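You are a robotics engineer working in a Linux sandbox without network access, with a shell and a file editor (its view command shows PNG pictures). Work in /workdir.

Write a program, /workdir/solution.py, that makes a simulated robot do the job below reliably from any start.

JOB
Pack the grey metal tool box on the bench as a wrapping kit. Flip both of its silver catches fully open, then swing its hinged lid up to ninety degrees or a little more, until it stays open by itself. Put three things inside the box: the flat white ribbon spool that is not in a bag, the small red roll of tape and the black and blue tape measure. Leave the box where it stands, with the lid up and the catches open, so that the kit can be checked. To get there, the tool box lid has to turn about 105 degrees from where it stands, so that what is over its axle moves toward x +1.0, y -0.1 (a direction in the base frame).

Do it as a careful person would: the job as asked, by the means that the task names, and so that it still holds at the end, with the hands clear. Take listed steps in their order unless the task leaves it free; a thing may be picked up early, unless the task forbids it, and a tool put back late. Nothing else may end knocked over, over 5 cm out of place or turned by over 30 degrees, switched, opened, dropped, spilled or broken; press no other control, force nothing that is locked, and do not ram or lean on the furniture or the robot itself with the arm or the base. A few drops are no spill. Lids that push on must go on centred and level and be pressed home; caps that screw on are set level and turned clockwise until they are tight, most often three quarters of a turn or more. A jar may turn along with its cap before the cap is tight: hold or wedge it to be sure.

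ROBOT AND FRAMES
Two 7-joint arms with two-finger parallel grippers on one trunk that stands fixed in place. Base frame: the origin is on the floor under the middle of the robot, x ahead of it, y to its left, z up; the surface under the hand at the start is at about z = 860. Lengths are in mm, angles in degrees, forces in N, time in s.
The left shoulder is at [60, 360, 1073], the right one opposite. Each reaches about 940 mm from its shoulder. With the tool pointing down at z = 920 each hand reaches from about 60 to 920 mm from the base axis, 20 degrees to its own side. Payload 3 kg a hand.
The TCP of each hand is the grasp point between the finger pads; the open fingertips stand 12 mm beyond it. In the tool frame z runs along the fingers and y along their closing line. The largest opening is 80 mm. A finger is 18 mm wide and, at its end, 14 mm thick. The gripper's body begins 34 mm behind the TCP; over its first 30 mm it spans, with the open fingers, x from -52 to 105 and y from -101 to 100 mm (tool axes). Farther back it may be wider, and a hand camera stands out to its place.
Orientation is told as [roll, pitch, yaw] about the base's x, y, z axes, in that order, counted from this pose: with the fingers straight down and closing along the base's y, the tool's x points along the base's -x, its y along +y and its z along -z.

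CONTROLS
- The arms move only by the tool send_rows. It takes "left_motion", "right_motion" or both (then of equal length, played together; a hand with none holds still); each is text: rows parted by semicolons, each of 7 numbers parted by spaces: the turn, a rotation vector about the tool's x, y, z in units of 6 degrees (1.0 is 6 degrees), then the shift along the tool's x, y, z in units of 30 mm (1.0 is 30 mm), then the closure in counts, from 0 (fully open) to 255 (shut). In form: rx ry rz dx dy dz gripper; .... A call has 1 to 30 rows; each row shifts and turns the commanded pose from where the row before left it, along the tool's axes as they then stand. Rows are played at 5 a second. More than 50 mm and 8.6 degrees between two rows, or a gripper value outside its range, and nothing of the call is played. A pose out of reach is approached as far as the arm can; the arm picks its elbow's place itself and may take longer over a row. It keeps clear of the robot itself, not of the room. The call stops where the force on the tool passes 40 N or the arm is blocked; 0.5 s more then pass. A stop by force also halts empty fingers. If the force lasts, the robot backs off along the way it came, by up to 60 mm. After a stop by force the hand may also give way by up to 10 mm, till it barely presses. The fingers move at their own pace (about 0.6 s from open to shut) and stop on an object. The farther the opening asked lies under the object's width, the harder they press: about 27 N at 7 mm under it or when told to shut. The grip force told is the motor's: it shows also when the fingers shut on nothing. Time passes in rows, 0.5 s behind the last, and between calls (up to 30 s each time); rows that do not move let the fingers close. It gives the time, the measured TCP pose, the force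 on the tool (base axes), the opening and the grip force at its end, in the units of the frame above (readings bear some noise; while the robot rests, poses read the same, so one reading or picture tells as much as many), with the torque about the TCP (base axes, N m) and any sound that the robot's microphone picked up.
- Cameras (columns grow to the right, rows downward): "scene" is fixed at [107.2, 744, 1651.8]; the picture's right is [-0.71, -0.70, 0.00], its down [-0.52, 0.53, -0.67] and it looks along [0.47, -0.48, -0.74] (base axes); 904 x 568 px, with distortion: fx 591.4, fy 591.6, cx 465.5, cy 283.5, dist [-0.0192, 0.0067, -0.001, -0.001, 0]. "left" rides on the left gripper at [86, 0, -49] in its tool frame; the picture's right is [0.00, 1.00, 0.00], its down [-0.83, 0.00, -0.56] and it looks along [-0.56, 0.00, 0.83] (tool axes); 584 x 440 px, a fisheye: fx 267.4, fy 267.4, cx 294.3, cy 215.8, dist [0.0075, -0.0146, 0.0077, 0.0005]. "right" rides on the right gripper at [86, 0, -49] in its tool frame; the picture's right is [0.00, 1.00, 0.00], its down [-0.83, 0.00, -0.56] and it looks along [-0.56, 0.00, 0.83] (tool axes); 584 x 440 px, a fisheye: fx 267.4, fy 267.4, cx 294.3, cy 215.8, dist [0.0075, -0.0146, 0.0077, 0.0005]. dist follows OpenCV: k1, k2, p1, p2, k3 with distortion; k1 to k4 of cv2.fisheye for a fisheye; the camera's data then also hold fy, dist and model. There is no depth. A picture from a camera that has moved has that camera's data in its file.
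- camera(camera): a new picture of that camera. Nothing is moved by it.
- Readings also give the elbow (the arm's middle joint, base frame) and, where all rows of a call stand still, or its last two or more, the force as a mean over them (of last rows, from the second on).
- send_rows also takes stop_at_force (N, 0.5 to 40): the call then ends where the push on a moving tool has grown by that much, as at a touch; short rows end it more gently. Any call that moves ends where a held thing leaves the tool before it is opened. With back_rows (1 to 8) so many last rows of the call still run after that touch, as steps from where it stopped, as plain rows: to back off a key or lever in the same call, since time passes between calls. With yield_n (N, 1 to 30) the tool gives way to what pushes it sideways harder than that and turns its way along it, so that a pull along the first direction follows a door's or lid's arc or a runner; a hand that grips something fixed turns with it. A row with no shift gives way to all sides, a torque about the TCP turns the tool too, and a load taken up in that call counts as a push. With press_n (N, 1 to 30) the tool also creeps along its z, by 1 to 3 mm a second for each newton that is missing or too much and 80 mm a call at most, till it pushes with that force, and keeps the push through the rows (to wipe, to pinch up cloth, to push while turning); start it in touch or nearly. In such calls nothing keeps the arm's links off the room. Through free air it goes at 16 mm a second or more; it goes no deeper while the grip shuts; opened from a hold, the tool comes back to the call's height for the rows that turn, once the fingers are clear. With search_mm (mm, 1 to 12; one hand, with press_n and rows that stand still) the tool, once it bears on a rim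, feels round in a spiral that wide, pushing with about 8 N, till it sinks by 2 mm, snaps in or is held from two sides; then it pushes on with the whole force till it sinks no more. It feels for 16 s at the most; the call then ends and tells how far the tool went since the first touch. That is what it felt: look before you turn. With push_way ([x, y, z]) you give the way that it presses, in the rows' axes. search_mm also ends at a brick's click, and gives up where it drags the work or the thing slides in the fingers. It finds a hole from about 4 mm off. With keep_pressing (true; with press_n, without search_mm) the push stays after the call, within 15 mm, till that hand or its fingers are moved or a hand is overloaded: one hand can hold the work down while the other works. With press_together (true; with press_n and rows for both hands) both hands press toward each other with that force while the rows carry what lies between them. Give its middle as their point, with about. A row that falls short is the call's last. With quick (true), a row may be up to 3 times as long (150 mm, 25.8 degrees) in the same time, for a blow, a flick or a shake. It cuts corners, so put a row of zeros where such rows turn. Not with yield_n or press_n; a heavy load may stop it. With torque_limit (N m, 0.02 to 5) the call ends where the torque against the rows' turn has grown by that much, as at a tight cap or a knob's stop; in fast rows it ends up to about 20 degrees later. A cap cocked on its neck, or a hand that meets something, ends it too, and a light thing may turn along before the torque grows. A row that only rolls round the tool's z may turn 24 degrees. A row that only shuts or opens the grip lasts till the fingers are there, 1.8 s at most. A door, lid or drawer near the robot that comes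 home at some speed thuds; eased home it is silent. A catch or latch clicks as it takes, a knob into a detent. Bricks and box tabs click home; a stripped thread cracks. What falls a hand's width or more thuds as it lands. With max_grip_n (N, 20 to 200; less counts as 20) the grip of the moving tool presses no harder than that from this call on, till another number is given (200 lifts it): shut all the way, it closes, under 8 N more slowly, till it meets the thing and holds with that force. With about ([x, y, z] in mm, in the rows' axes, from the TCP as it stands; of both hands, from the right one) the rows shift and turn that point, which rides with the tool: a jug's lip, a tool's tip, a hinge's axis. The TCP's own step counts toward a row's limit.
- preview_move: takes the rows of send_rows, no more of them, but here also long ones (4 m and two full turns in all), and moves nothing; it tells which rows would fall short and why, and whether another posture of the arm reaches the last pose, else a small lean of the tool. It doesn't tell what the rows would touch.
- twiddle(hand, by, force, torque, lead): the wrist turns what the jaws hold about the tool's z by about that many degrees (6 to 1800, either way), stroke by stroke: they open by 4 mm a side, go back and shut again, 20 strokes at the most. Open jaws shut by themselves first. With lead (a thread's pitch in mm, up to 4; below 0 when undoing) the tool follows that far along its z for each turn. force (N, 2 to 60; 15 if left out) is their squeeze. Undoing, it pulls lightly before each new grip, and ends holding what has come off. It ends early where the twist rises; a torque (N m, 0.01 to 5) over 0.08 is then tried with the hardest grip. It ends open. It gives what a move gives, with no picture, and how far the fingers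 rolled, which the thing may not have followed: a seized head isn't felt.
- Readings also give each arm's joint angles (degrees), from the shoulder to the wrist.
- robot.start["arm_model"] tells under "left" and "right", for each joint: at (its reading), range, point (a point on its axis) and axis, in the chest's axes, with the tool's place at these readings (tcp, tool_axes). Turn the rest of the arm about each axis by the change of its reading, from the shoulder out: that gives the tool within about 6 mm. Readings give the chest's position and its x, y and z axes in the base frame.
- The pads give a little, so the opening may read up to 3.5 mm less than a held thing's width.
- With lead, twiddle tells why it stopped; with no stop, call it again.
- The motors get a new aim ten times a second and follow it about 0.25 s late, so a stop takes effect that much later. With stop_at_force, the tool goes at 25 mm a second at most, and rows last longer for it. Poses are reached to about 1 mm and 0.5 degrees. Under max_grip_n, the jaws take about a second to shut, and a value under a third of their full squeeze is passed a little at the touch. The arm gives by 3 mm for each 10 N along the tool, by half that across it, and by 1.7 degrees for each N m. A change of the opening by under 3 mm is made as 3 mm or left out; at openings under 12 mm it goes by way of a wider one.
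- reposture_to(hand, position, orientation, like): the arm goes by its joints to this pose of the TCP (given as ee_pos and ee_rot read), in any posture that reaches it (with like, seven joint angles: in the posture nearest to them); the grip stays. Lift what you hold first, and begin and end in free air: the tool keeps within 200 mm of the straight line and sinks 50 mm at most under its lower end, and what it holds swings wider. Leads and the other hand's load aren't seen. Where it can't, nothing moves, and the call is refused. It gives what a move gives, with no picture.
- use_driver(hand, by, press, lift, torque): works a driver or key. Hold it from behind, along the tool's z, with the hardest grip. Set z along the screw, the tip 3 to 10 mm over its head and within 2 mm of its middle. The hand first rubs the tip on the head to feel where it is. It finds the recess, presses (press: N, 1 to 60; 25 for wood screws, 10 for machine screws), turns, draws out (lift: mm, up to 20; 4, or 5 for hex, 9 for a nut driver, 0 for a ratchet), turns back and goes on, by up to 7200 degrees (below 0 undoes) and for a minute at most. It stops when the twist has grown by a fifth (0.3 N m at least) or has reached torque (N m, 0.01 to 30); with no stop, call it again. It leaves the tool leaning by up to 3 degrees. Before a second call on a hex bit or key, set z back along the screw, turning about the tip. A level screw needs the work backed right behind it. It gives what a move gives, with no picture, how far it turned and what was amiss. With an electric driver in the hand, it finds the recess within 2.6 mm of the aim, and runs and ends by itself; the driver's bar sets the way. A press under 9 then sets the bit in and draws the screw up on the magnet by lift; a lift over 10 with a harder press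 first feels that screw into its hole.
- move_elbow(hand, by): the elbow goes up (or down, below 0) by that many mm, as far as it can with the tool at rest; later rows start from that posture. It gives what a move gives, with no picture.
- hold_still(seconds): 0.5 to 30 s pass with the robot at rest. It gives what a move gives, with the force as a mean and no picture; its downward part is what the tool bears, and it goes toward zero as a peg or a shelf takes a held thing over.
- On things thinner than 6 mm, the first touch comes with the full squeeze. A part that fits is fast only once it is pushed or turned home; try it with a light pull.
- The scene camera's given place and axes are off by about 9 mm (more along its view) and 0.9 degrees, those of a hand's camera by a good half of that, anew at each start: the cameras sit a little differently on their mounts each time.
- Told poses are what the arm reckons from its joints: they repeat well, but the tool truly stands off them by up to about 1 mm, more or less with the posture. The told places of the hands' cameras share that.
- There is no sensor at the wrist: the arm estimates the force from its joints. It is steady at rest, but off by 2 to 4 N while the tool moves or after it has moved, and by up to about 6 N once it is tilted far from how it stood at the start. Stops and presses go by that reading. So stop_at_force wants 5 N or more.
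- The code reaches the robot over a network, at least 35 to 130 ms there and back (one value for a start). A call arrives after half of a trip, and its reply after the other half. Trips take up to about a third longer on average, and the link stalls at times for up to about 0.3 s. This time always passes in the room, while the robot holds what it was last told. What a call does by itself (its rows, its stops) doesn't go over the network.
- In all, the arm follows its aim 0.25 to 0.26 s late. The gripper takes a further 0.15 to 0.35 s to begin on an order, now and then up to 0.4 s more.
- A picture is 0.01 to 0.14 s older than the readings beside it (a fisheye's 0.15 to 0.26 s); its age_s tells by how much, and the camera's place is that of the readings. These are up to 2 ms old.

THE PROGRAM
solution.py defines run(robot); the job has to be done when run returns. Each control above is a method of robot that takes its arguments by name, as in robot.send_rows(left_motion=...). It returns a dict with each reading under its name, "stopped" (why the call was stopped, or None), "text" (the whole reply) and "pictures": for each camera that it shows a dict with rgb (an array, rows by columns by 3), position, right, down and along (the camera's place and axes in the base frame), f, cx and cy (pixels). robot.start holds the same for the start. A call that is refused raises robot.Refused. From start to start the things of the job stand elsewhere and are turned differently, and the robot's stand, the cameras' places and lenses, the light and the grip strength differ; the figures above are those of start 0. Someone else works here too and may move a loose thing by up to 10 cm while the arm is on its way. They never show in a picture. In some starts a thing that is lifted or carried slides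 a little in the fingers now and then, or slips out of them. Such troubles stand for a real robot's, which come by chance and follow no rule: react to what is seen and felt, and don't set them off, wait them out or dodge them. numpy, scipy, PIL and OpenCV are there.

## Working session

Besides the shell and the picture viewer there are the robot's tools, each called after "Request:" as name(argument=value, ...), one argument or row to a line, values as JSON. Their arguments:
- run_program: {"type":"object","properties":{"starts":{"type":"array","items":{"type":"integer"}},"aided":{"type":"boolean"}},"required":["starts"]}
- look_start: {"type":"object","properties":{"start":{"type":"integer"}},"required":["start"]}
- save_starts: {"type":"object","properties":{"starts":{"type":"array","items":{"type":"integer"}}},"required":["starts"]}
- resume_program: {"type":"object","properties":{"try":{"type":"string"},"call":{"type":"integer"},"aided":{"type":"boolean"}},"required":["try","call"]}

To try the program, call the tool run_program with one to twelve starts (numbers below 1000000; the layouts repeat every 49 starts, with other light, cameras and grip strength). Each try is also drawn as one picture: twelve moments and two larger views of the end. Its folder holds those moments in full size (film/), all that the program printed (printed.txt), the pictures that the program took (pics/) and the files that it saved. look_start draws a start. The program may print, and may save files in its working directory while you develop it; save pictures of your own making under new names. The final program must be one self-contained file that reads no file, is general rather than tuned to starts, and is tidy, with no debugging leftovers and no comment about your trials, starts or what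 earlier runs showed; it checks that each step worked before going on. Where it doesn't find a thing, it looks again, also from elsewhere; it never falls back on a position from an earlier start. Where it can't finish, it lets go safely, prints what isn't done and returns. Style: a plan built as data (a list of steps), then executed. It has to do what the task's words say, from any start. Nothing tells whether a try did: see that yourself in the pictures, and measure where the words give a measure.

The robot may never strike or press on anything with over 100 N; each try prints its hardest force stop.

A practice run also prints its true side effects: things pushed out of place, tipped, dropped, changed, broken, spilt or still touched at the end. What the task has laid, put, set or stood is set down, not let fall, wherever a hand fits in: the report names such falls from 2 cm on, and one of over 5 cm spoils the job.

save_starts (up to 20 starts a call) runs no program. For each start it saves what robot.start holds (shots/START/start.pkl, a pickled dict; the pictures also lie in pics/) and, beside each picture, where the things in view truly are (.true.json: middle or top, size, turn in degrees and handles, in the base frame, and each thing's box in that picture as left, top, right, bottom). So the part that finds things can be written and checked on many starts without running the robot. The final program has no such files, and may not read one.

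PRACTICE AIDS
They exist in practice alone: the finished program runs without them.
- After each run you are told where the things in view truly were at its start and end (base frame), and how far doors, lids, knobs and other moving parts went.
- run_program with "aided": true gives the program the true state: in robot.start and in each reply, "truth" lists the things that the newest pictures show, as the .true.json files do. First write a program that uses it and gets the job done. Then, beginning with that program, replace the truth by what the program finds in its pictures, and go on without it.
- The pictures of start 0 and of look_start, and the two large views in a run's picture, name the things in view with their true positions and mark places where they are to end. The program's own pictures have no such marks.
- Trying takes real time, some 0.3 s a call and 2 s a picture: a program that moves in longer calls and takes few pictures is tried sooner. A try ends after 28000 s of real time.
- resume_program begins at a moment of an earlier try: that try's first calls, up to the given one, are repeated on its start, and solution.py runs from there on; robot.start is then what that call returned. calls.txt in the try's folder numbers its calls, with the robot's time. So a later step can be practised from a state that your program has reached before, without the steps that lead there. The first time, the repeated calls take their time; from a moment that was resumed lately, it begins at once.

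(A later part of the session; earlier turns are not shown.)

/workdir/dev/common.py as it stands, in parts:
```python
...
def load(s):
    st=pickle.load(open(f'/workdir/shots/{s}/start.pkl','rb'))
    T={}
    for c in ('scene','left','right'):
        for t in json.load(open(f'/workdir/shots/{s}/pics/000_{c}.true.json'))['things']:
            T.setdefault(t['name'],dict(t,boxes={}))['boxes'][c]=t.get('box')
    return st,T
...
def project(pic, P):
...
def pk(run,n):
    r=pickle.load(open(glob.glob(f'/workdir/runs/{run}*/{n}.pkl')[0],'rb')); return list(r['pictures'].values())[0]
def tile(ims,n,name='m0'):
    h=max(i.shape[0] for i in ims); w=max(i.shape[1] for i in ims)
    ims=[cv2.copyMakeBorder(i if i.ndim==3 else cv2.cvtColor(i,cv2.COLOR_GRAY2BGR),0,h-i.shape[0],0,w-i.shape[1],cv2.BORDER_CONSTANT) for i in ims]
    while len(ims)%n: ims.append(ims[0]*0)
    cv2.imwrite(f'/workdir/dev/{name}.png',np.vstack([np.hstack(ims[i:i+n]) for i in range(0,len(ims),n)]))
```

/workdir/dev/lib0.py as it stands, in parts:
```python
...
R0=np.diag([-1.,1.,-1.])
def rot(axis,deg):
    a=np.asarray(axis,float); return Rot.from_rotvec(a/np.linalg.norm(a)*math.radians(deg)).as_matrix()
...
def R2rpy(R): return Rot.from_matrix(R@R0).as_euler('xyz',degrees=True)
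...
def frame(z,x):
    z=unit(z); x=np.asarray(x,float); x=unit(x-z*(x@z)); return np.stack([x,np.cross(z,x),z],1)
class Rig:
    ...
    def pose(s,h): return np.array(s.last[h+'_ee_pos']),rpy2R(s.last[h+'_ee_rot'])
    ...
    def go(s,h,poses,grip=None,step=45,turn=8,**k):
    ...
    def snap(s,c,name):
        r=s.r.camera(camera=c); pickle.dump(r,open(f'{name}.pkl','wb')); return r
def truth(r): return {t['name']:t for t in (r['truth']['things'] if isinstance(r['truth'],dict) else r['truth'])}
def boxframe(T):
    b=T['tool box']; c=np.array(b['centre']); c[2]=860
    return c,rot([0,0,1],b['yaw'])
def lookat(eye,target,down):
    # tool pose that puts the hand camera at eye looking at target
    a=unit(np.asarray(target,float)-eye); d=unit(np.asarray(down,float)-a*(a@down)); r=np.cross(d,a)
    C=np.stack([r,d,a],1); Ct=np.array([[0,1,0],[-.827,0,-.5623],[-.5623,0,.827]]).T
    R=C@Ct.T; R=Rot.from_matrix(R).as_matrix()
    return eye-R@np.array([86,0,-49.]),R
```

Request:
run_program(
  starts=[0],
  aided=true,
)

```text
start 0: the program ran to its end; ended at 70 s after 65 calls; force stops 0; side effects: none; picture: runs/005_start0/film.png
truly, at the start (base frame, mm): left tool box catch middle [533.0, -19.0, 980.0], turned to 0.0 degrees (shut 0.0, open 80.0); right tool box catch middle [513.0, -258.0, 980.0], turned to 0.0 degrees (shut 0.0, open 80.0); tool box lid middle [626.0, -153.0, 1000.0], turned to -0.0 degrees (shut 0.0, open 105.0); ribbon spool middle [927.0, 447.0, 872.0], turned -90.0 degrees; insulating tape middle [324.0, 474.0, 869.0], turned 180.0 degrees; tool box middle [626.0, -153.0, 920.0], turned -95.0 degrees; tape measure middle [394.0, 330.0, 893.0], turned -91.0 degrees; small white box middle [698.0, 183.0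, 890.0], turned -81.0 degrees; bagged tool handle middle [648.0, 322.0, 871.0], turned -54.0 degrees; barcode scanner trigger middle [868.0, -379.0, 985.0], turned to -0.0 degrees (shut 0.0, open 12.0); barcode scanner middle [880.0, -410.0, 956.0], turned -160.0 degrees; bagged spoon middle [685.0, 450.0, 867.0], turned -70.0 degrees; bagged pink case middle [854.0, 245.0, 876.0], turned -70.0 degrees; bagged strap middle [799.0, 372.0, 869.0], turned -78.0 degrees
truly, at the end (base frame, mm): left tool box catch middle [537.0, -7.0, 959.0], turned to 80.0 degrees (shut 0.0, open 80.0); right tool box catch middle [517.0, -246.0, 959.0], turned to 80.0 degrees (shut 0.0, open 80.0); tool box lid middle [629.0, -154.0, 1000.0], turned to -0.0 degrees (shut 0.0, open 105.0); ribbon spool middle [929.0, 447.0, 872.0], turned -90.0 degrees; insulating tape middle [324.0, 474.0, 869.0], turned 180.0 degrees; tool box middle [629.0, -154.0, 920.0], turned -95.0 degrees; tape measure middle [394.0, 330.0, 893.0], turned -91.0 degrees; bagged strap middle [799.0, 372.0, 869.0], turned -78.0 degrees; bag of air fittings middle [720.0, 550.0, 875.0], turned -75.0 degrees; bagged ribbon roll middle [889.0, 584.0, 871.0], turned -75.0 degrees; bagged spoon middle [685.0, 450.0, 867.0], turned -70.0 degrees; clamshell lid middle [1002.0, 341.0, 881.0], turned to -0.0 degrees (shut 0.0, open 170.0); bagged pink case middle [854.0, 245.0, 876.0], turned -70.0 degrees; brass adapter middle [994.0, 330.0, 870.0], turned -69.0 degrees; clamshell pack middle [1003.0, 341.0, 866.0], turned -71.0 degrees; brass adapter middle [1020.0, 343.0, 870.0], turned -47.0 degrees
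truly, parts that move: left tool box catch turns from 0 (shut) to 80 (open) degrees: 0 at the start, 0 to 80 on the way, 80 at the end; right tool box catch turns from 0 (shut) to 80 (open) degrees: 0 at the start, 0 to 80 on the way, 80 at the end; tool box lid turns from 0 (shut) to 105 (open) degrees: -0 at the start, -0 to 40.2 on the way, -0 at the end; barcode scanner trigger turns from 0 (shut) to 12 (open) degrees: -0 at the start, -0 to -0 on the way, -0 at the end; clamshell lid turns from 0 (shut) to 170 (open) degrees: -0 at the start, -0 to -0 on the way, -0 at the end
.7 q [6.3, 24.3, 13.6, 84.3, 0.5, 85.6, 114.3] None []
25 [-2.4 -4.8 -0.2]
right t 59.5 err [-0.1  0.2  0.6] 0.3 F [-5.5, 2.4, 2.2] open 6.7 q [6.4, 28.5, 13.5, 76.8, 1.1, 92.0, 114.1] None []
30 [-1.9 -5.7  2.2]
right t 60.5 err [-0.4  0.3  0.9] 0.2 F [-5.1, 2.7, 2.1] open 6.7 q [6.7, 32.7, 13.3, 69.4, 1.1, 97.7, 114.2] None []
35 [-2.2 -5.3  2.1]
right t 61.6 err [ 0.6 -0.   1.2] 0.1 F [-6.7, 3.5, 4.7] open 6.7 q [7.2, 38.8, 13.2, 58.8, 1.5, 105.2, 114.3] None []
40 [-2.9 -7.   4.7]
{'left tool box catch': (80.0, [534.0, -6.0, 959.0], None, None), 'right tool box catch': (80.0, [514.0, -245.0, 959.0], None, None), 'tool box lid': (40.2, [662.0, -156.0, 1059.0], None, None), 'ribbon spool': (None, [929.0, 447.0, 872.0], -90.0, 0), 'tool box': (None, [626.0, -153.0, 920.0], -95.0, 0)}
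right t 65.1 err [-0.  -0.5 -3.8] 0.3 F [-2.1, 4.2, -2.8] open 6.7 q [7.1, 16.0, 13.1, 100.8, -1.1, 69.3, 115.3] None []
{'tool box lid': (7.4, [632.0, -154.0, 1013.0], None, None), 'ribbon spool': (None, [929.0, 447.0, 872.0], -90.0, 0), 'tool box': (None, [629.0, -154.0, 920.0], -95.0, 0)}
right t 68.1 err [-0.7  0.4 -1.5] 0.2 F [1.5, 1.0, -0.9] open 49.0 q [7.2, 15.9, 13.1, 101.2, -1.3, 69.0, 115.4] None []
time_s: 68.1
left_ee_pos: [827.4, 447.2, 1059.9]
left_ee_rot: [-0.1, -20.0, 0.1]
left_contact_force: [-0.2, 1.9, -0.5]
left_mean force: [-0.27, 1.96, -0.34]
left_torque: [-0.34, 0.06, 0.01]
left_opening: 0.0
left_finger_force: 21.2
left_joint angles: [-7.7, 31.1, 1.0, 82.2, 2.6, 46.8, -8.3]
left_elbow: [292.1, 389.9, 1300.9]
right_ee_pos: [635.6, -154.0, 1041.9]
right_ee_rot: [-6.2, -0.3, -94.9]
right_contact_force: [1.5, 1.0, -0.9]
right_mean force: [0.8, 0.93, -1.25]
right_torque: [-0.1, 0.11, 0.03]
right_opening: 49.0
right_finger_force: 0.1
right_joint angles: [7.2, 15.9, 13.1, 101.2, -1.3, 69.0, 115.4]
right_elbow: [219.9, -321.0, 1355.3]
right joints allow a turn about the tool's z of: [0.0, -350.0]
chest position: [0.0, 0.0, 1073.1]
chest axes: [[1.0, 0.0, 0.0], [0.0, 1.0, 0.0], [0.0, 0.0, 1.0]]
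heard: thud
{'tool box lid': (-0.0, [629.0, -154.0, 1000.0], None, None), 'ribbon spool': (None, [929.0, 447.0, 872.0], -90.0, 0), 'tool box': (None, [629.0, -154.0, 920.0], -95.0, 0)}
right t 69.8 err [ 1.5 -1.9  2.6] 0.4 F [0.4, 0.5, 0.4] open 49.0 q [7.8, 7.6, 12.9, 92.5, -1.5, 80.0, 116.2] None []
{'tool box lid': (-0.0, [629.0, -154.0, 1000.0], None, None), 'ribbon spool': (None, [929.0, 447.0, 872.0], -90.0, 0), 'tool box': (None, [629.0, -154.0, 920.0], -95.0, 0)}
```

```bash
cd /workdir; d=$(ls -d runs/* | tail -1); echo $d; cut -c1-260 $d/printed.txt | sed 's/ q \[[^]]*\]//' | head -90
```

```text
runs/005_start0
left t 3.4 err [ 0.3 -1.  -0.1] 0.1 F [-0.3, 2.4, -0.4] open 0.0 None []
left t 4.6 err [ 0.2  0.2 -0.5] 0.1 F [-0.1, 2.0, -0.1] open 0.0 None []
left t 6.9 err [-0.7  0.3 21.5] 0.2 F [-0.8, 2.1, 0.6] open 0.0 stopped in row 8 (left hand): the force on the tool changed by as much as was asked; the commanded pose now lies on the row's line, as far along as the t
[-4.7  5.3 37.5]
left t 7.8 err [-0.5  0.1 -1.2] 0.4 F [-0.1, 1.8, -0.9] open 0.0 None []
left t 8.8 err [ 0.2  0.2 -0.5] 0.3 F [-0.2, 1.7, -0.2] open 0.0 None []
left t 11.1 err [ 0.  -0.9 21.6] 0.1 F [0.1, 1.5, 0.6] open 0.0 stopped in row 8 (left hand): the force on the tool changed by as much as was asked; the commanded pose now lies on the row's line, as far along as the t
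[-45.    4.1  37.6]
left t 12.5 err [ 0.9  0.7 -0.6] 0.2 F [-0.3, 1.4, -0.7] open 0.0 None []
right t 14.8 err [-0.2 -0.1  0.6] 0.2 F [0.6, 1.9, -0.6] open 0.0 None []
right t 16.1 err [ 0.6 -0.4 -0.4] 0.3 F [1.1, 1.3, -1.7] open 0.0 None []
-10 [-1.4  1.  -1.7]
right t 17.1 err [0.2 0.2 0.2] 0.2 F [0.8, 0.5, -1.6] open 0.0 None []
0 [-0.6  0.8 -1.6]
right t 18.1 err [-0.  -0.1 -0.6] 0.1 F [1.2, 0.4, -1.7] open 0.0 None []
10 [-0.5  1.2 -1.7]
{'left tool box catch': (0.0, [533.0, -19.0, 980.0], None, None), 'right tool box catch': (9.6, [513.0, -255.0, 979.0], None, None), 'tool box lid': (-0.0, [626.0, -153.0, 1000.0], None, None), 'ribbon spool': (None, [929.0, 447.0, 872.0], -90.0, 0), 'tool box
right t 19.5 err [-0.7  0.3 -0.5] 0.3 F [1.3, 0.9, -1.9] open 0.0 None []
20 [-1.   1.2 -1.9]
right t 20.6 err [ 0.5 -0.6  0.4] 0.3 F [0.5, 0.7, -2.4] open 0.0 None []
30 [-0.7  0.4 -2.4]
right t 21.6 err [-0.4  0.1  0.5] 0.4 F [-0.1, 0.7, -1.4] open 0.0 None []
40 [-0.7 -0.2 -1.4]
{'left tool box catch': (0.0, [533.0, -19.0, 980.0], None, None), 'right tool box catch': (39.7, [514.0, -248.0, 972.0], None, None), 'tool box lid': (-0.0, [626.0, -153.0, 1000.0], None, None), 'ribbon spool': (None, [929.0, 447.0, 872.0], -90.0, 0), 'tool bo
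right t 22.8 err [-0.6  0.2 -0.6] 0.3 F [0.4, 1.5, -1.0] open 0.0 None []
50 [-1.5  0.3 -1. ]
right t 23.8 err [ 0.9 -0.3  0.7] 0.3 F [0.3, 2.9, -0.8] open 0.0 None []
60 [-2.9  0.  -0.8]
right t 24.9 err [-0.9 -0.2 -0.3] 0.2 F [0.6, 2.8, -1.5] open 0.0 None []
70 [-2.8  0.4 -1.5]
{'left tool box catch': (0.0, [533.0, -19.0, 980.0], None, None), 'right tool box catch': (70.6, [514.0, -245.0, 962.0], None, None), 'tool box lid': (-0.0, [626.0, -153.0, 1000.0], None, None), 'ribbon spool': (None, [929.0, 447.0, 872.0], -90.0, 0), 'tool bo
right t 26.0 err [ 0.7 -0.2  0.4] 0.5 F [-0.6, 3.4, -1.6] open 0.0 None []
80 [-3.3 -0.9 -1.6]
{'left tool box catch': (0.0, [533.0, -19.0, 980.0], None, None), 'right tool box catch': (80.0, [514.0, -245.0, 959.0], None, None), 'tool box lid': (-0.0, [626.0, -153.0, 1000.0], None, None), 'ribbon spool': (None, [929.0, 447.0, 872.0], -90.0, 0), 'tool bo
right t 27.2 err [0.9 0.9 3.4] 0.7 F [0.0, 3.5, 5.9] open 0.0 None []
90 [-3.5 -0.3  5.9]
{'left tool box catch': (0.0, [533.0, -19.0, 980.0], None, None), 'right tool box catch': (80.0, [514.0, -245.0, 959.0], None, None), 'tool box lid': (-0.0, [626.0, -153.0, 1000.0], None, None), 'ribbon spool': (None, [929.0, 447.0, 872.0], -90.0, 0), 'tool bo
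right t 28.6 err [-0.7 -0.3 -3.9] 0.4 F [1.2, 2.1, -1.4] open 0.0 None []
{'left tool box catch': (0.0, [533.0, -19.0, 980.0], None, None), 'right tool box catch': (80.0, [514.0, -245.0, 959.0], None, None), 'tool box lid': (-0.0, [626.0, -153.0, 1000.0], None, None), 'ribbon spool': (None, [929.0, 447.0, 872.0], -90.0, 0), 'tool bo
right t 30.9 err [ 0.4  0.7 -0.6] 0.3 F [-0.3, 1.1, -0.2] open 0.0 None []
right t 32.2 err [0.7 0.1 0.1] 0.4 F [0.4, 1.4, -0.5] open 0.0 None []
-10 [-1.4  0.3 -0.5]
right t 33.2 err [-0.7 -0.2 -0.7] 0.4 F [0.5, 1.4, -1.0] open 0.0 None []
0 [-1.4  0.4 -1. ]
right t 34.2 err [ 0.4 -0.3  0.4] 0.3 F [0.0, 0.9, -1.3] open 0.0 None []
10 [-0.9 -0.1 -1.3]
{'left tool box catch': (9.5, [533.0, -16.0, 979.0], None, None), 'right tool box catch': (80.0, [514.0, -245.0, 959.0], None, None), 'tool box lid': (-0.0, [626.0, -153.0, 1000.0], None, None), 'ribbon spool': (None, [929.0, 447.0, 872.0], -90.0, 0), 'tool bo
right t 35.4 err [0.2 0.1 0.1] 0.6 F [0.8, 0.4, -2.0] open 0.0 None []
20 [-0.5  0.8 -2. ]
right t 36.4 err [-0.5 -0.4 -0.7] 0.4 F [0.1, 1.2, -0.9] open 0.0 None []
30 [-1.2 -0.  -0.9]
right t 37.5 err [0.1 0.3 0.4] 0.4 F [-0.1, 0.6, -1.1] open 0.0 None []
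40 [-0.6 -0.2 -1.1]
{'left tool box catch': (39.8, [533.0, -9.0, 972.0], None, None), 'right tool box catch': (80.0, [514.0, -245.0, 959.0], None, None), 'tool box lid': (-0.0, [626.0, -153.0, 1000.0], None, None), 'ribbon spool': (None, [929.0, 447.0, 872.0], -90.0, 0), 'tool bo
right t 38.6 err [-0.2  0.5  0.4] 0.3 F [0.8, 1.2, -0.8] open 0.0 None []
50 [-1.3  0.7 -0.8]
right t 39.7 err [ 0.2 -0.7 -0.2] 0.5 F [0.6, 2.2, -1.6] open 0.0 None []
60 [-2.2  0.4 -1.6]
right t 40.7 err [ 0.1 -0.2  0.6] 0.3 F [0.7, 1.8, -0.9] open 0.0 None []
70 [-1.9  0.5 -0.9]
{'left tool box catch': (68.9, [534.0, -6.0, 963.0], None, None), 'right tool box catch': (80.0, [514.0, -245.0, 959.0], None, None), 'tool box lid': (-0.0, [626.0, -153.0, 1000.0], None, None), 'ribbon spool': (None, [929.0, 447.0, 872.0], -90.0, 0), 'tool bo
right t 41.9 err [-0.9  0.5  0.4] 0.3 F [-0.1, 1.6, -0.8] open 0.0 None []
80 [-1.6 -0.2 -0.8]
{'left tool box catch': (80.0, [534.0, -6.0, 959.0], None, None), 'right tool box catch': (80.0, [514.0, -245.0, 959.0], None, None), 'tool box lid': (-0.0, [626.0, -153.0, 1000.0], None, None), 'ribbon spool': (None, [929.0, 447.0, 872.0], -90.0, 0), 'tool bo
right t 43.1 err [-0.3  1.3  3.5] 0.6 F [-3.8, 3.1, 6.2] open 0.0 None []
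90 [-2.8 -4.1  6.2]
{'left tool box catch': (80.0, [534.0, -6.0, 959.0], None, None), 'right tool box catch': (80.0, [514.0, -245.0, 959.0], None, None), 'tool box lid': (-0.0, [626.0, -153.0, 1000.0], None, None), 'ribbon spool': (None, [929.0, 447.0, 872.0], -90.0, 0), 'tool bo
right t 44.5 err [ 1.  -1.7 -3.9] 0.5 F [0.7, 2.2, -0.4] open 0.0 None []
{'left tool box catch': (80.0, [534.0, -6.0, 959.0], None, None), 'right tool box catch': (80.0, [514.0, -245.0, 959.0], None, None), 'tool box lid': (-0.0, [626.0, -153.0, 1000.0], None, None), 'ribbon spool': (None, [929.0, 447.0, 872.0], -90.0, 0), 'tool bo
right t 47.7 err [-0.4  0.8 -1. ] 0.0 F [0.0, 1.4, -0.9] open 48.6 None []
right t 51.5 err [0.5 0.  0.3] 0.1 F [1.4, 0.6, -0.2] open 48.6 None []
right t 53.1 err [0.1 0.  0.3] 0.1 F [1.1, 0.7, -0.1] open 6.7 None []
right t 54.2 err [-1.4  0.3 -2.1] 0.3 F [-2.1, 2.5, -3.1] open 6.7 None []
5 [-2.3 -2.3 -3.1]
right t 55.4 err [-0.   0.2  0.6] 0.1 F [-4.1, 1.3, -1.6] open 6.7 None []
10 [-0.9 -4.2 -1.6]
right t 56.4 err [-0.2 -0.1  0.3] 0.0 F [-6.6, 1.6, -0.3] open 6.7 None []
15 [-1.  -6.7 -0.3]
right t 57.5 err [0.  0.1 0.5] 0.1 F [-5.8, 1.9, -0.4] open 6.7 None []
20 [-1.4 -5.9 -0.4]
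right t 58.5 err [-0.3  0.2  0.4] 0.2 F [-4.6, 2.8, -0.2] open 6.7 None []
25 [-2.4 -4.8 -0.2]
right t 59.5 err [-0.1  0.2  0.6] 0.3 F [-5.5, 2.4, 2.2] open 6.7 None []
30 [-1.9 -5.7  2.2]
right t 60.5 err [-0.4  0.3  0.9] 0.2 F [-5.1, 2.7, 2.1] open 6.7 None []
35 [-2.2 -5.3  2.1]
right t 61.6 err [ 0.6 -0.   1.2] 0.1 F [-6.7, 3.5, 4.7] open 6.7 None []
40 [-2.9 -7.   4.7]
{'left tool box catch': (80.0, [534.0, -6.0, 959.0], None, None), 'right tool box catch': (80.0, [514.0, -245.0, 959.0], None, None), 'tool box lid': (40.2, [662.0, -156.0, 1059.0], None, None), 'ribbon spool': (None, [929.0, 447.0, 872.0], -90.0, 0), 'tool bo
right t 65.1 err [-0.  -0.5 -3.8] 0.3 F [-2.1, 4.2, -2.8] open 6.7 None []
```

```bash
cd /workdir; cat > dev/e3.py <<'E'
def run(robot):
    g=Rig(robot); T=truth(robot.start)
    s=np.array(T['ribbon spool']['centre']); s[2]=860
    R=rot([0,0,1],55)@R0; d=R[:,1]
    g.go('left',[(s+[0,0,150],R0)],grip=40); g.snap('left','b0')
    o=g.last['left_opening']/2+7
    g.go('left',[(s+d*o+[0,0,50],R)])
    g.go('left',[(s+d*o+[0,0,16],R)],step=3,stop_at_force=8); print(g.pose('left')[0]-s); g.snap('left','b1')
    z=g.pose('left')[0][2]-860
    if z<28:
        g.go('left',[g.pose('left')]*5,grip=255); print(g.last['left_finger_force']); g.snap('left','b2')
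        g.go('left',[(s+d*o+[0,0,150],R)],step=10); r=g.snap('left','b3'); print(truth(r)['ribbon spool']); g.snap('scene','s0')
        g.go('left',[(s+d*o+[0,0,z+1],R)],step=10)
        g.go('left',[g.pose('left')]*5,grip=40)
    g.go('left',[(s+d*o+[0,0,150],R)])
E
cat dev/lib0.py dev/e3.py > solution.py
```

```text
(no output)
```

Request:
run_program(
  starts=[2],
  aided=true,
)

```text
start 2: the program ran to its end; ended at 23 s after 13 calls; force stops 0; side effects: none; picture: runs/006_start2/film.png
truly, at the start (base frame, mm): left tool box catch middle [452.0, -184.0, 980.0], turned to 0.0 degrees (shut 0.0, open 80.0); right tool box catch middle [425.0, -422.0, 980.0], turned to 0.0 degrees (shut 0.0, open 80.0); tool box lid middle [541.0, -321.0, 1000.0], turned to -0.0 degrees (shut 0.0, open 105.0); ribbon spool middle [827.0, 297.0, 872.0], turned -90.0 degrees; insulating tape middle [366.0, 429.0, 869.0], turned -167.0 degrees; tool box middle [541.0, -321.0, 920.0], turned -97.0 degrees; tape measure middle [251.0, 132.0, 893.0], turned 126.0 degrees; barcode scanner trigger middle [769.0, -528.0, 985.0], turned to -0.0 degrees (shut 0.0, open 12.0); barcode scanner middle [780.0, -560.0, 956.0], turned -160.0 degrees; parcel scale middle [570.0, -660.0, 869.0], turned -90.0 degrees
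truly, at the end (base frame, mm): left tool box catch middle [452.0, -184.0, 980.0], turned to 0.0 degrees (shut 0.0, open 80.0); right tool box catch middle [425.0, -422.0, 980.0], turned to 0.0 degrees (shut 0.0, open 80.0); tool box lid middle [541.0, -321.0, 1000.0], turned to -0.0 degrees (shut 0.0, open 105.0); ribbon spool middle [828.0, 297.0, 872.0], turned -90.0 degrees; insulating tape middle [366.0, 429.0, 869.0], turned -167.0 degrees; tool box middle [541.0, -321.0, 920.0], turned -97.0 degrees; tape measure middle [251.0, 132.0, 893.0], turned 126.0 degrees; bagged ribbon roll middle [789.0, 434.0, 871.0], turned -75.0 degrees; bagged strap middle [699.0, 222.0, 869.0], turned -78.0 degrees; clamshell lid middle [902.0, 191.0, 881.0], turned to -0.0 degrees (shut 0.0, open 170.0); brass adapter middle [894.0, 180.0, 870.0], turned -69.0 degrees; clamshell pack middle [903.0, 191.0, 866.0], turned -71.0 degrees; brass adapter middle [920.0, 193.0, 870.0], turned -47.0 degrees; bag of air fittings middle [620.0, 400.0, 875.0], turned -75.0 degrees; bagged pink case middle [754.0, 95.0, 876.0], turned -70.0 degrees; bagged spoon middle [585.0, 301.0, 867.0], turned -70.0 degrees
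truly, parts that move: left tool box catch turns from 0 (shut) to 80 (open) degrees: 0 at the start, 0 to 0 on the way, 0 at the end; right tool box catch turns from 0 (shut) to 80 (open) degrees: 0 at the start, 0 to 0 on the way, 0 at the end; tool box lid turns from 0 (shut) to 105 (open) degrees: -0 at the start, -0 to -0 on the way, -0 at the end; barcode scanner trigger turns from 0 (shut) to 12 (open) degrees: -0 at the start, -0 to -0 on the way, -0 at the end; clamshell lid turns from 0 (shut) to 170 (open) degrees: -0 at the start, -0 to -0 on the way, -0 at the end
left t 4.2 err [-0.8  0.4  1.5] 0.0 F [2.6, 0.3, -1.0] open 67.0 q [9.2, 47.4, -8.1, 56.2, 6.1, 76.7, 2.3] None []
left t 7.1 err [ 0.3  0.8 -1. ] 0.1 F [0.9, 1.2, 0.7] open 67.0 q [16.3, 44.8, -18.1, 77.9, 14.6, 59.5, 50.7] None []
left t 10.1 err [-0.6 -0.5 -1.2] 0.1 F [1.5, 1.5, -0.4] open 67.0 q [16.0, 47.4, -17.4, 78.7, 15.2, 56.2, 50.4] None []
[-33.8  22.7  14.8]
left t 12.3 err [0.1 0.1 0.2] 0.0 F [0.6, 0.4, -0.2] open 51.5 q [16.0, 47.3, -17.4, 78.7, 15.2, 56.2, 50.4] None []
32.3
left t 15.9 err [ 0.2  1.2 -0.3] 0.3 F [3.9, -0.1, -3.1] open 51.5 q [15.8, 39.1, -18.6, 72.3, 12.7, 70.6, 51.8] None []
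{'name': 'ribbon spool', 'centre': [828.0, 298.0, 1006.0], 'size': [135.0, 135.0, 23.0], 'yaw': -90.0, 'tilt': 0, 'foot_top_z': [994.0, 1019.0]}
left t 19.6 err [ 0.1  0.4 -0.5] 0.1 F [1.5, -0.4, -4.0] open 51.5 q [15.3, 47.3, -16.5, 78.4, 14.4, 56.4, 50.8] None []
left t 21.7 err [ 0.1  0.  -0.2] 0.0 F [1.7, -0.4, -2.5] open 67.6 q [15.3, 47.4, -16.5, 78.4, 14.4, 56.3, 50.8] None []
left t 22.9 err [-0.3 -0.2 -0.5] 0.1 F [1.4, -0.2, -3.2] open 67.6 q [15.6, 38.7, -18.0, 72.8, 11.7, 70.3, 52.5] None []
```

```bash
cd /workdir; cat > dev/kin0.py <<'E'
import numpy as np
UPPER,OFFSET,FORE,WRIST,HAND=316.,82.5,384.,88.,207.
def Rz(a):
    c,s=np.cos(a),np.sin(a); o=np.zeros_like(c); return np.stack([c,-s,o,s,c,o,o,o,o+1],-1).reshape(*np.shape(a),3,3)
def Ry(a):
    c,s=np.cos(a),np.sin(a); o=np.zeros_like(c); return np.stack([c,o,s,o,o+1,o,-s,o,c],-1).reshape(*np.shape(a),3,3)
def frames(side,q):
    m=1 if side=='right' else -1
    q=np.radians(q)*np.array([m,1,m,1,m,1,m]); S=np.array([60,-360*m,1073.])
    R3=Rz(q[...,0])@Ry(q[...,1])@Rz(q[...,2]); E=S+R3@np.array([OFFSET,0,UPPER])
    R4=R3@Ry(q[...,3]); W=E+R4@np.array([-OFFSET,0,FORE])
    R5=R4@Rz(q[...,4]); R6=R5@Ry(q[...,5]); R7=R6@Rz(q[...,6]); P=W+R6@np.array([-WRIST,0,HAND])
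    return {3:(E,R3),4:(E,R4),5:(W,R5),6:(W,R6),7:(P,R7)}
BALLS={3:[(-82.5,0,-200,62),(-82.5,0,-140,62),(-70,10,-80,62),(0,-55,0,58),(-40,-40,-40,58)],
4:[(0,55,0,58),(0,0,0,58),(-40,35,45,58),(-82.5,0,90,62),(-82.5,0,135,60)],
5:[(0,10,-215,58),(0,40,-180,50),(0,70,-140,38),(0,85,-100,36),(0,88,-55,40),(0,82,0,50),(0,35,0,50)],
6:[(0,0,0,50),(0,-15,0,48),(-44,-10,0,50),(-88,0,-12,50),(-88,0,25,48)],
7:[(0,0,-140,46),(0,-60,-122,28),(0,60,-122,28)]+[(0,y,z,30) for y in(-72,-25,25,72) for z in(-64,-78)]+[(86,0,-49,24),(50,0,-80,15),(-38,0,-60,18)]}
def balls(side,q):
    F=frames(side,q); m=1 if side=='right' else -1; out=[]
    for k,b in BALLS.items():
        b=np.array(b,float); p,R=F[k]; out.append(np.c_[p+(b[:,:3]*[1,m,1])@R.T,b[:,3]])
    return np.vstack(out)
E
python3 - <<'E'
import sys; sys.path.insert(0,'dev')
from common import *; from kin0 import *
ims=[]
for s,box in ((13,(40,0,560,300)),(42,(380,0,900,300)),(16,(20,0,540,330)),(6,(300,0,904,300))):
    st,T=load(s); pic=st['pictures']['scene']; k=1.7
    im=cv2.resize(pic['rgb'][...,::-1],None,fx=k,fy=k,interpolation=cv2.INTER_CUBIC)
    for side in('left','right'):
        q=np.array(st[side+'_joint angles']); print(frames(side,q)[7][0]-st[side+'_ee_pos'])
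        mask=np.zeros(im.shape[:2],np.uint8)
        for b in balls(side,q):
            uv=project(pic,b[:3])*k; r=b[3]/((b[:3]-pic['position'])@pic['along'])*pic['f']*k
            cv2.circle(mask,tuple(int(x) for x in uv),int(r),255,-1)
        cv2.drawContours(im,cv2.findContours(mask,cv2.RETR_LIST,cv2.CHAIN_APPROX_NONE)[0],-1,(0,0,255),1)
    b=[int(x*k) for x in box]; ims.append(im[b[1]:b[3],b[0]:b[2]])
tile(ims,2)
E
```

```text
[-0.05082764  0.0011381   0.80674607]
[-0.17607423 -0.45545634 -0.04480874]
[-0.2847108  -0.59673988 -0.44485862]
[ 0.23569831  0.11192852 -0.43273915]
[-0.12006402 -0.05185833 -0.6494668 ]
[-0.02078714 -0.09671755 -0.69028209]
[-0.26655578 -0.80720329  0.60995934]
[-0.08894046 -0.18204656  0.03923535]
```

View /workdir/dev/m0.png

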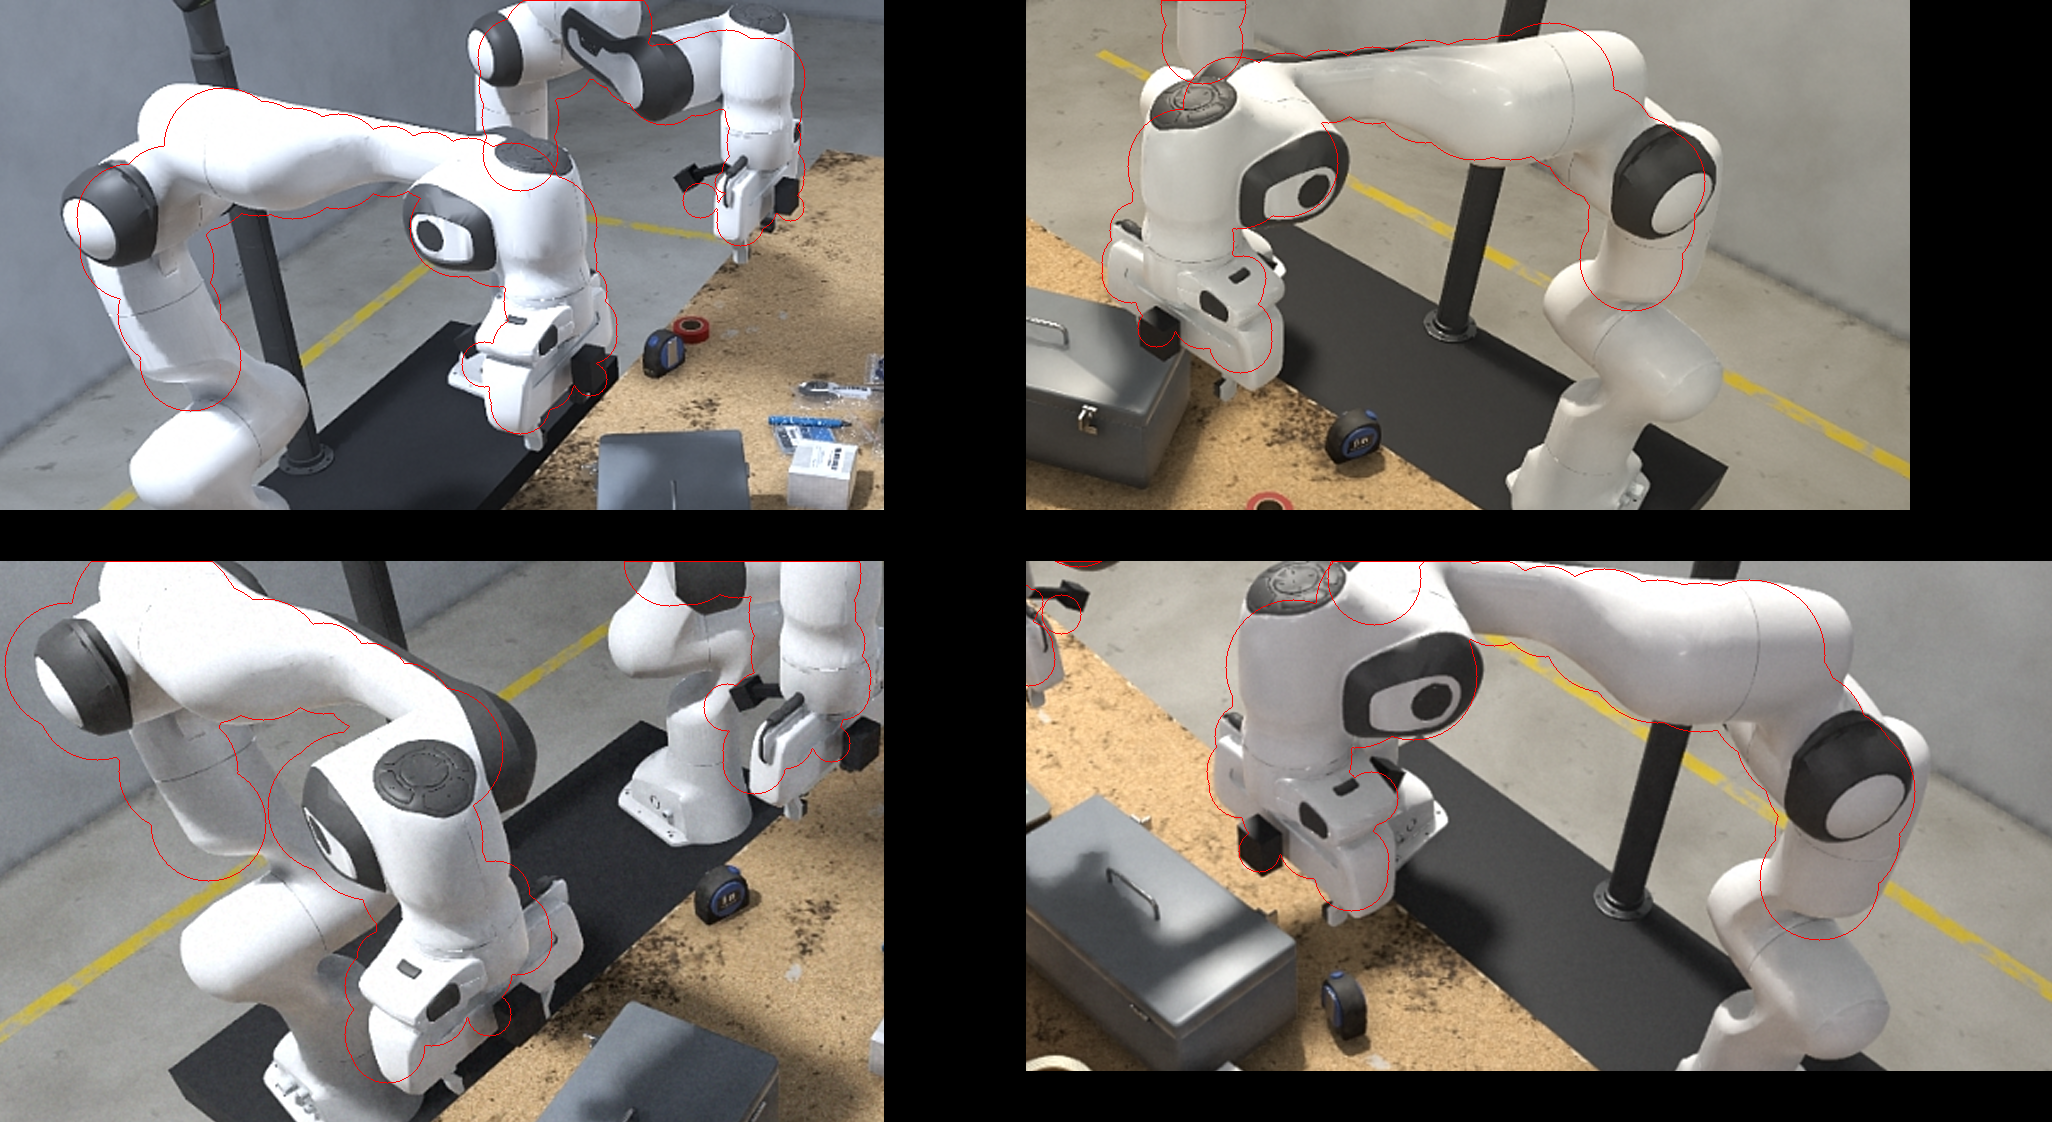

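```bash
cd /workdir; cat > dev/e4.py <<'E'
def now(g,cam='scene'):
    T=truth(g.r.camera(camera=cam)); print('   NOW',{k[-9:]:(v.get('now'),v['centre'],v.get('yaw')) for k,v in T.items() if k in('tool box','tool box lid')})
def run(robot):
    g=Rig(robot); T=truth(robot.start); c,B=boxframe(T)
    W=lambda *v: c+B@np.array(v,float)
    def tl(tilt,yaw=0): return B@rot([1,0,0],tilt)@rot([0,0,1],yaw)@frame([0,0,-1],[0,-1,0])
    R=tl(12)
    for px in (-120,120):
        def P(th,r=28,off=-6):
            a=math.radians(th); e=W(px+off*math.cos(a)-r*math.sin(a)+14,-119,102+off*math.sin(a)+r*math.cos(a))
            return e-12*R[:,2]
        g.go('right',[(P(-25)+[0,0,100],R),(P(-25),R)],grip=255)
        g.go('right',[(P(th),R) for th in range(-10,91,10)]+[(P(80)+[0,0,10],R),(P(80)+[0,0,100],R)])
    hinge=W(0,98,120)
    def G(th,dy=0):
        R=tl(20-40*th/105); pv=hinge+B@rot([1,0,0],-th)@np.array([120,-98-104.5+dy,12.])
        return pv-R@np.array([-4,0,7.]),R
    p,R=G(0)
    g.go('right',[(p+[0,0,60],R)],grip=170)
    g.go('right',[(p,R)],step=10); g.snap('right','a0')
    g.go('right',[(p,R)]*4,grip=255); g.snap('right','a1')
    for a in range(0,100,20):
        g.go('right',[G(th) for th in np.arange(a+2.5,a+21,2.5)]); print('   F',a+20,np.round(B.T@g.last['right_contact_force'],1)); now(g,'right')
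    g.go('right',[G(th) for th in (102,104)]); now(g); g.snap('right','a2')
    g.go('right',[G(104)]*4,grip=170); print(g.last.get('heard'))
    p,R=G(104)
    g.go('right',[(p+[0,0,80],R)]); now(g)
    g.go('right',[(W(0,-40,400),tl(0)),(W(0,20,260),tl(0))],grip=0); g.snap('right','a3'); g.snap('scene','s0')
    g.go('right',[(W(0,30,160),tl(0))]); g.snap('right','a4')
    g.go('right',[(W(0,30,400),tl(0)),(np.array([450,-150,1250.]),R0)])
    p,R=lookat(np.array([450,130,1330.]),np.array([430,-150,1320.]),np.array([0,0,-1.])*-1)
    print(R2rpy(R),p)
    g.go('left',[(np.array([450,250,1300.]),R0),(np.array([450,150,1250.]),rot([0,0,1],-90)@R0),(p,R)]); g.snap('left','b0')
E
cat dev/lib0.py dev/e4.py > solution.py
```

```text
(no output)
```

Request:
run_program(
  starts=[0],
  aided=true,
)

```text
start 0: the program ran to its end; ended at 46 s after 33 calls; force stops 0; side effects: none; picture: runs/007_start0/film.png
truly, at the start (base frame, mm): left tool box catch middle [533.0, -19.0, 980.0], turned to 0.0 degrees (shut 0.0, open 80.0); right tool box catch middle [513.0, -258.0, 980.0], turned to 0.0 degrees (shut 0.0, open 80.0); tool box lid middle [626.0, -153.0, 1000.0], turned to -0.0 degrees (shut 0.0, open 105.0); ribbon spool middle [927.0, 447.0, 872.0], turned -90.0 degrees; insulating tape middle [324.0, 474.0, 869.0], turned 180.0 degrees; tool box middle [626.0, -153.0, 920.0], turned -95.0 degrees; tape measure middle [394.0, 330.0, 893.0], turned -91.0 degrees; small white box middle [698.0, 183.0, 890.0], turned -81.0 degrees; bagged tool handle middle [648.0, 322.0, 871.0], turned -54.0 degrees; barcode scanner trigger middle [868.0, -379.0, 985.0], turned to -0.0 degrees (shut 0.0, open 12.0); barcode scanner middle [880.0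, -410.0, 956.0], turned -160.0 degrees; bagged spoon middle [685.0, 450.0, 867.0], turned -70.0 degrees; bagged pink case middle [854.0, 245.0, 876.0], turned -70.0 degrees; bagged strap middle [799.0, 372.0, 869.0], turned -78.0 degrees
truly, at the end (base frame, mm): left tool box catch middle [534.0, -6.0, 959.0], turned to 80.0 degrees (shut 0.0, open 80.0); right tool box catch middle [514.0, -245.0, 959.0], turned to 80.0 degrees (shut 0.0, open 80.0); tool box lid middle [769.0, -166.0, 1069.0], turned to 105.0 degrees (shut 0.0, open 105.0); ribbon spool middle [927.0, 447.0, 872.0], turned -90.0 degrees; tool box top [626.0, -153.0, 864.0], turned -95.0 degrees; insulating tape middle [324.0, 474.0, 869.0], turned 180.0 degrees; tool box middle [626.0, -153.0, 920.0], turned -95.0 degrees; tape measure middle [394.0, 330.0, 893.0], turned -91.0 degrees
truly, parts that move: left tool box catch turns from 0 (shut) to 80 (open) degrees: 0 at the start, 0 to 80 on the way, 80 at the end; right tool box catch turns from 0 (shut) to 80 (open) degrees: 0 at the start, 0 to 80 on the way, 80 at the end; tool box lid turns from 0 (shut) to 105 (open) degrees: -0 at the start, -0 to 105 on the way, 105 at the end; barcode scanner trigger turns from 0 (shut) to 12 (open) degrees: -0 at the start, -0 to -0 on the way, -0 at the end; parcel scale tare button slides from 0 (shut) to 2 (open) mm: -0 at the start, -0 to -0 on the way, -0 at the end; right carton flap turns from 0 (shut) to 190 (open) degrees: -0 at the start, -0 to -0 on the way, -0 at the end
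4 F [0.6, 1.2, -2.2] open 5.8 q [5.5, -16.4, 7.3, 155.1, -10.0, 22.4, 26.2] None []
right t 19.6 err [-1.   0.2  0.3] 0.1 F [-2.7, -1.2, -2.7] open 5.8 q [8.3, -18.3, 4.3, 142.4, -3.4, 44.2, 19.6] None []
   F 20 [ 1.4 -2.6 -2.7]
   NOW {'l box lid': (20.1, [638.0, -154.0, 1033.0], None), 'tool box': (None, [626.0, -153.0, 920.0], -95.0)}
right t 22.0 err [-0.2  0.3  1.2] 0.1 F [-3.0, 0.1, 0.0] open 5.8 q [8.0, -11.1, 2.7, 123.9, -0.9, 62.6, 16.1] None []
   F 40 [ 0.2 -3.   0. ]
   NOW {'l box lid': (40.3, [662.0, -156.0, 1059.0], None), 'tool box': (None, [626.0, -153.0, 920.0], -95.0)}
right t 24.3 err [0.3 0.3 0.7] 0.4 F [-3.0, 2.7, 2.5] open 5.8 q [7.1, 2.2, 1.6, 100.8, 0.7, 79.5, 13.5] None []
   F 60 [-2.4 -3.2  2.5]
   NOW {'l box lid': (60.3, [693.0, -158.0, 1075.0], None), 'tool box': (None, [626.0, -153.0, 920.0], -95.0)}
right t 26.7 err [0.3 0.7 1. ] 0.3 F [-0.3, 4.8, 4.3] open 5.8 q [5.9, 22.9, 1.0, 67.9, 1.8, 99.6, 11.9] None []
   F 80 [-4.8 -0.7  4.3]
   NOW {'l box lid': (80.4, [728.0, -161.0, 1080.0], None), 'tool box': (None, [626.0, -153.0, 920.0], -95.0)}
right t 28.5 err [-32.8   2.8   5.4] 4.0 F [0.8, 5.4, 6.8] open 5.8 q [4.9, 47.7, 2.4, 25.9, 1.2, 120.3, 12.6] None []
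   F 100 [-5.4  0.3  6.8]
   NOW {'l box lid': (91.1, [746.0, -164.0, 1078.0], None), 'tool box': (None, [626.0, -153.0, 920.0], -95.0)}
right t 29.5 err [-47.6   4.1   9.1] 5.2 F [1.8, 7.8, 9.0] open 5.8 q [4.8, 47.8, 2.5, 25.6, 1.4, 120.6, 12.3] None []
   NOW {'l box lid': (90.9, [746.0, -164.0, 1078.0], None), 'tool box': (None, [626.0, -153.0, 920.0], -95.0)}
right t 31.1 err [-46.4   1.6   5. ] 5.1 F [0.1, 0.7, 1.3] open 26.6 q [4.7, 48.1, 2.4, 25.8, 1.2, 120.5, 12.6] None []
None
right t 31.9 err [-46.4   1.9 -75. ] 5.1 F [0.2, 1.2, 1.6] open 26.9 q [4.8, 48.1, 2.4, 25.9, 1.2, 120.5, 12.6] None []
   NOW {'l box lid': (94.4, [752.0, -164.0, 1076.0], None), 'tool box': (None, [626.0, -153.0, 920.0], -95.0)}
right t 35.0 err [-1.1 -0.1  1.1] 0.4 F [1.5, 1.7, 0.4] open 79.4 q [13.1, 11.3, 6.8, 96.4, -1.2, 72.7, 25.1] None []
right t 36.6 err [ 1.2 -0.1 -1.1] 0.2 F [0.3, 1.6, -0.6] open 79.4 q [13.1, 16.9, 6.4, 104.1, -2.2, 59.0, 25.4] None []
right t 40.3 err [ 0.4 -0.9 -0.3] 0.3 F [0.7, 2.3, -1.5] open 79.4 q [16.1, -21.0, 9.8, 114.1, 3.4, 86.3, 24.9] None []
[  0.         -53.74692558 -94.08561678] [ 443.56136263   39.8590768  1370.37521409]
left t 45.6 err [ 0.3  0.  -0.5] 0.3 F [0.1, 0.6, 2.1] open 80.0 q [34.3, -22.8, -7.8, 112.9, 48.3, 71.6, -76.0] None []
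```

```bash
cd /workdir; d=$(ls -d runs/* | tail -1); echo $d; cut -c1-260 $d/printed.txt | sed 's/ q \[[^]]*\]//' | head -30; python3 - <<'E'
import sys; sys.path.insert(0,'dev')
from common import *
tile([pk('007',n)['rgb'][...,::-1] for n in 'a0 a1 a2 a3 a4 b0'.split()],3)
E
```

```text
runs/007_start0
right t 2.6 err [-0.4 -0.   0.3] 0.2 F [0.5, 1.5, -0.9] open 0.0 None []
right t 6.0 err [ 0.1 -0.3 -0.1] 0.3 F [0.6, 0.5, -1.4] open 0.0 None []
right t 8.7 err [-0.  -0.3  1.3] 0.3 F [-0.2, 1.5, -0.5] open 0.0 None []
right t 12.1 err [ 0. -0. -1.] 0.1 F [0.8, 0.9, 0.0] open 0.0 None []
right t 13.6 err [0.4 0.4 0.5] 0.1 F [1.2, -0.6, 0.6] open 26.9 None []
right t 15.7 err [-0.1 -0.2 -0.3] 0.1 F [0.7, 1.7, -2.2] open 26.9 None []
right t 17.2 err [-0.  -0.4 -0.2] 0.4 F [0.6, 1.2, -2.2] open 5.8 None []
right t 19.6 err [-1.   0.2  0.3] 0.1 F [-2.7, -1.2, -2.7] open 5.8 None []
   F 20 [ 1.4 -2.6 -2.7]
   NOW {'l box lid': (20.1, [638.0, -154.0, 1033.0], None), 'tool box': (None, [626.0, -153.0, 920.0], -95.0)}
right t 22.0 err [-0.2  0.3  1.2] 0.1 F [-3.0, 0.1, 0.0] open 5.8 None []
   F 40 [ 0.2 -3.   0. ]
   NOW {'l box lid': (40.3, [662.0, -156.0, 1059.0], None), 'tool box': (None, [626.0, -153.0, 920.0], -95.0)}
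right t 24.3 err [0.3 0.3 0.7] 0.4 F [-3.0, 2.7, 2.5] open 5.8 None []
   F 60 [-2.4 -3.2  2.5]
   NOW {'l box lid': (60.3, [693.0, -158.0, 1075.0], None), 'tool box': (None, [626.0, -153.0, 920.0], -95.0)}
right t 26.7 err [0.3 0.7 1. ] 0.3 F [-0.3, 4.8, 4.3] open 5.8 None []
   F 80 [-4.8 -0.7  4.3]
   NOW {'l box lid': (80.4, [728.0, -161.0, 1080.0], None), 'tool box': (None, [626.0, -153.0, 920.0], -95.0)}
right t 28.5 err [-32.8   2.8   5.4] 4.0 F [0.8, 5.4, 6.8] open 5.8 None []
   F 100 [-5.4  0.3  6.8]
   NOW {'l box lid': (91.1, [746.0, -164.0, 1078.0], None), 'tool box': (None, [626.0, -153.0, 920.0], -95.0)}
right t 29.5 err [-47.6   4.1   9.1] 5.2 F [1.8, 7.8, 9.0] open 5.8 None []
   NOW {'l box lid': (90.9, [746.0, -164.0, 1078.0], None), 'tool box': (None, [626.0, -153.0, 920.0], -95.0)}
right t 31.1 err [-46.4   1.6   5. ] 5.1 F [0.1, 0.7, 1.3] open 26.6 None []
None
right t 31.9 err [-46.4   1.9 -75. ] 5.1 F [0.2, 1.2, 1.6] open 26.9 None []
   NOW {'l box lid': (94.4, [752.0, -164.0, 1076.0], None), 'tool box': (None, [626.0, -153.0, 920.0], -95.0)}
right t 35.0 err [-1.1 -0.1  1.1] 0.4 F [1.5, 1.7, 0.4] open 79.4 None []
right t 36.6 err [ 1.2 -0.1 -1.1] 0.2 F [0.3, 1.6, -0.6] open 79.4 None []
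```

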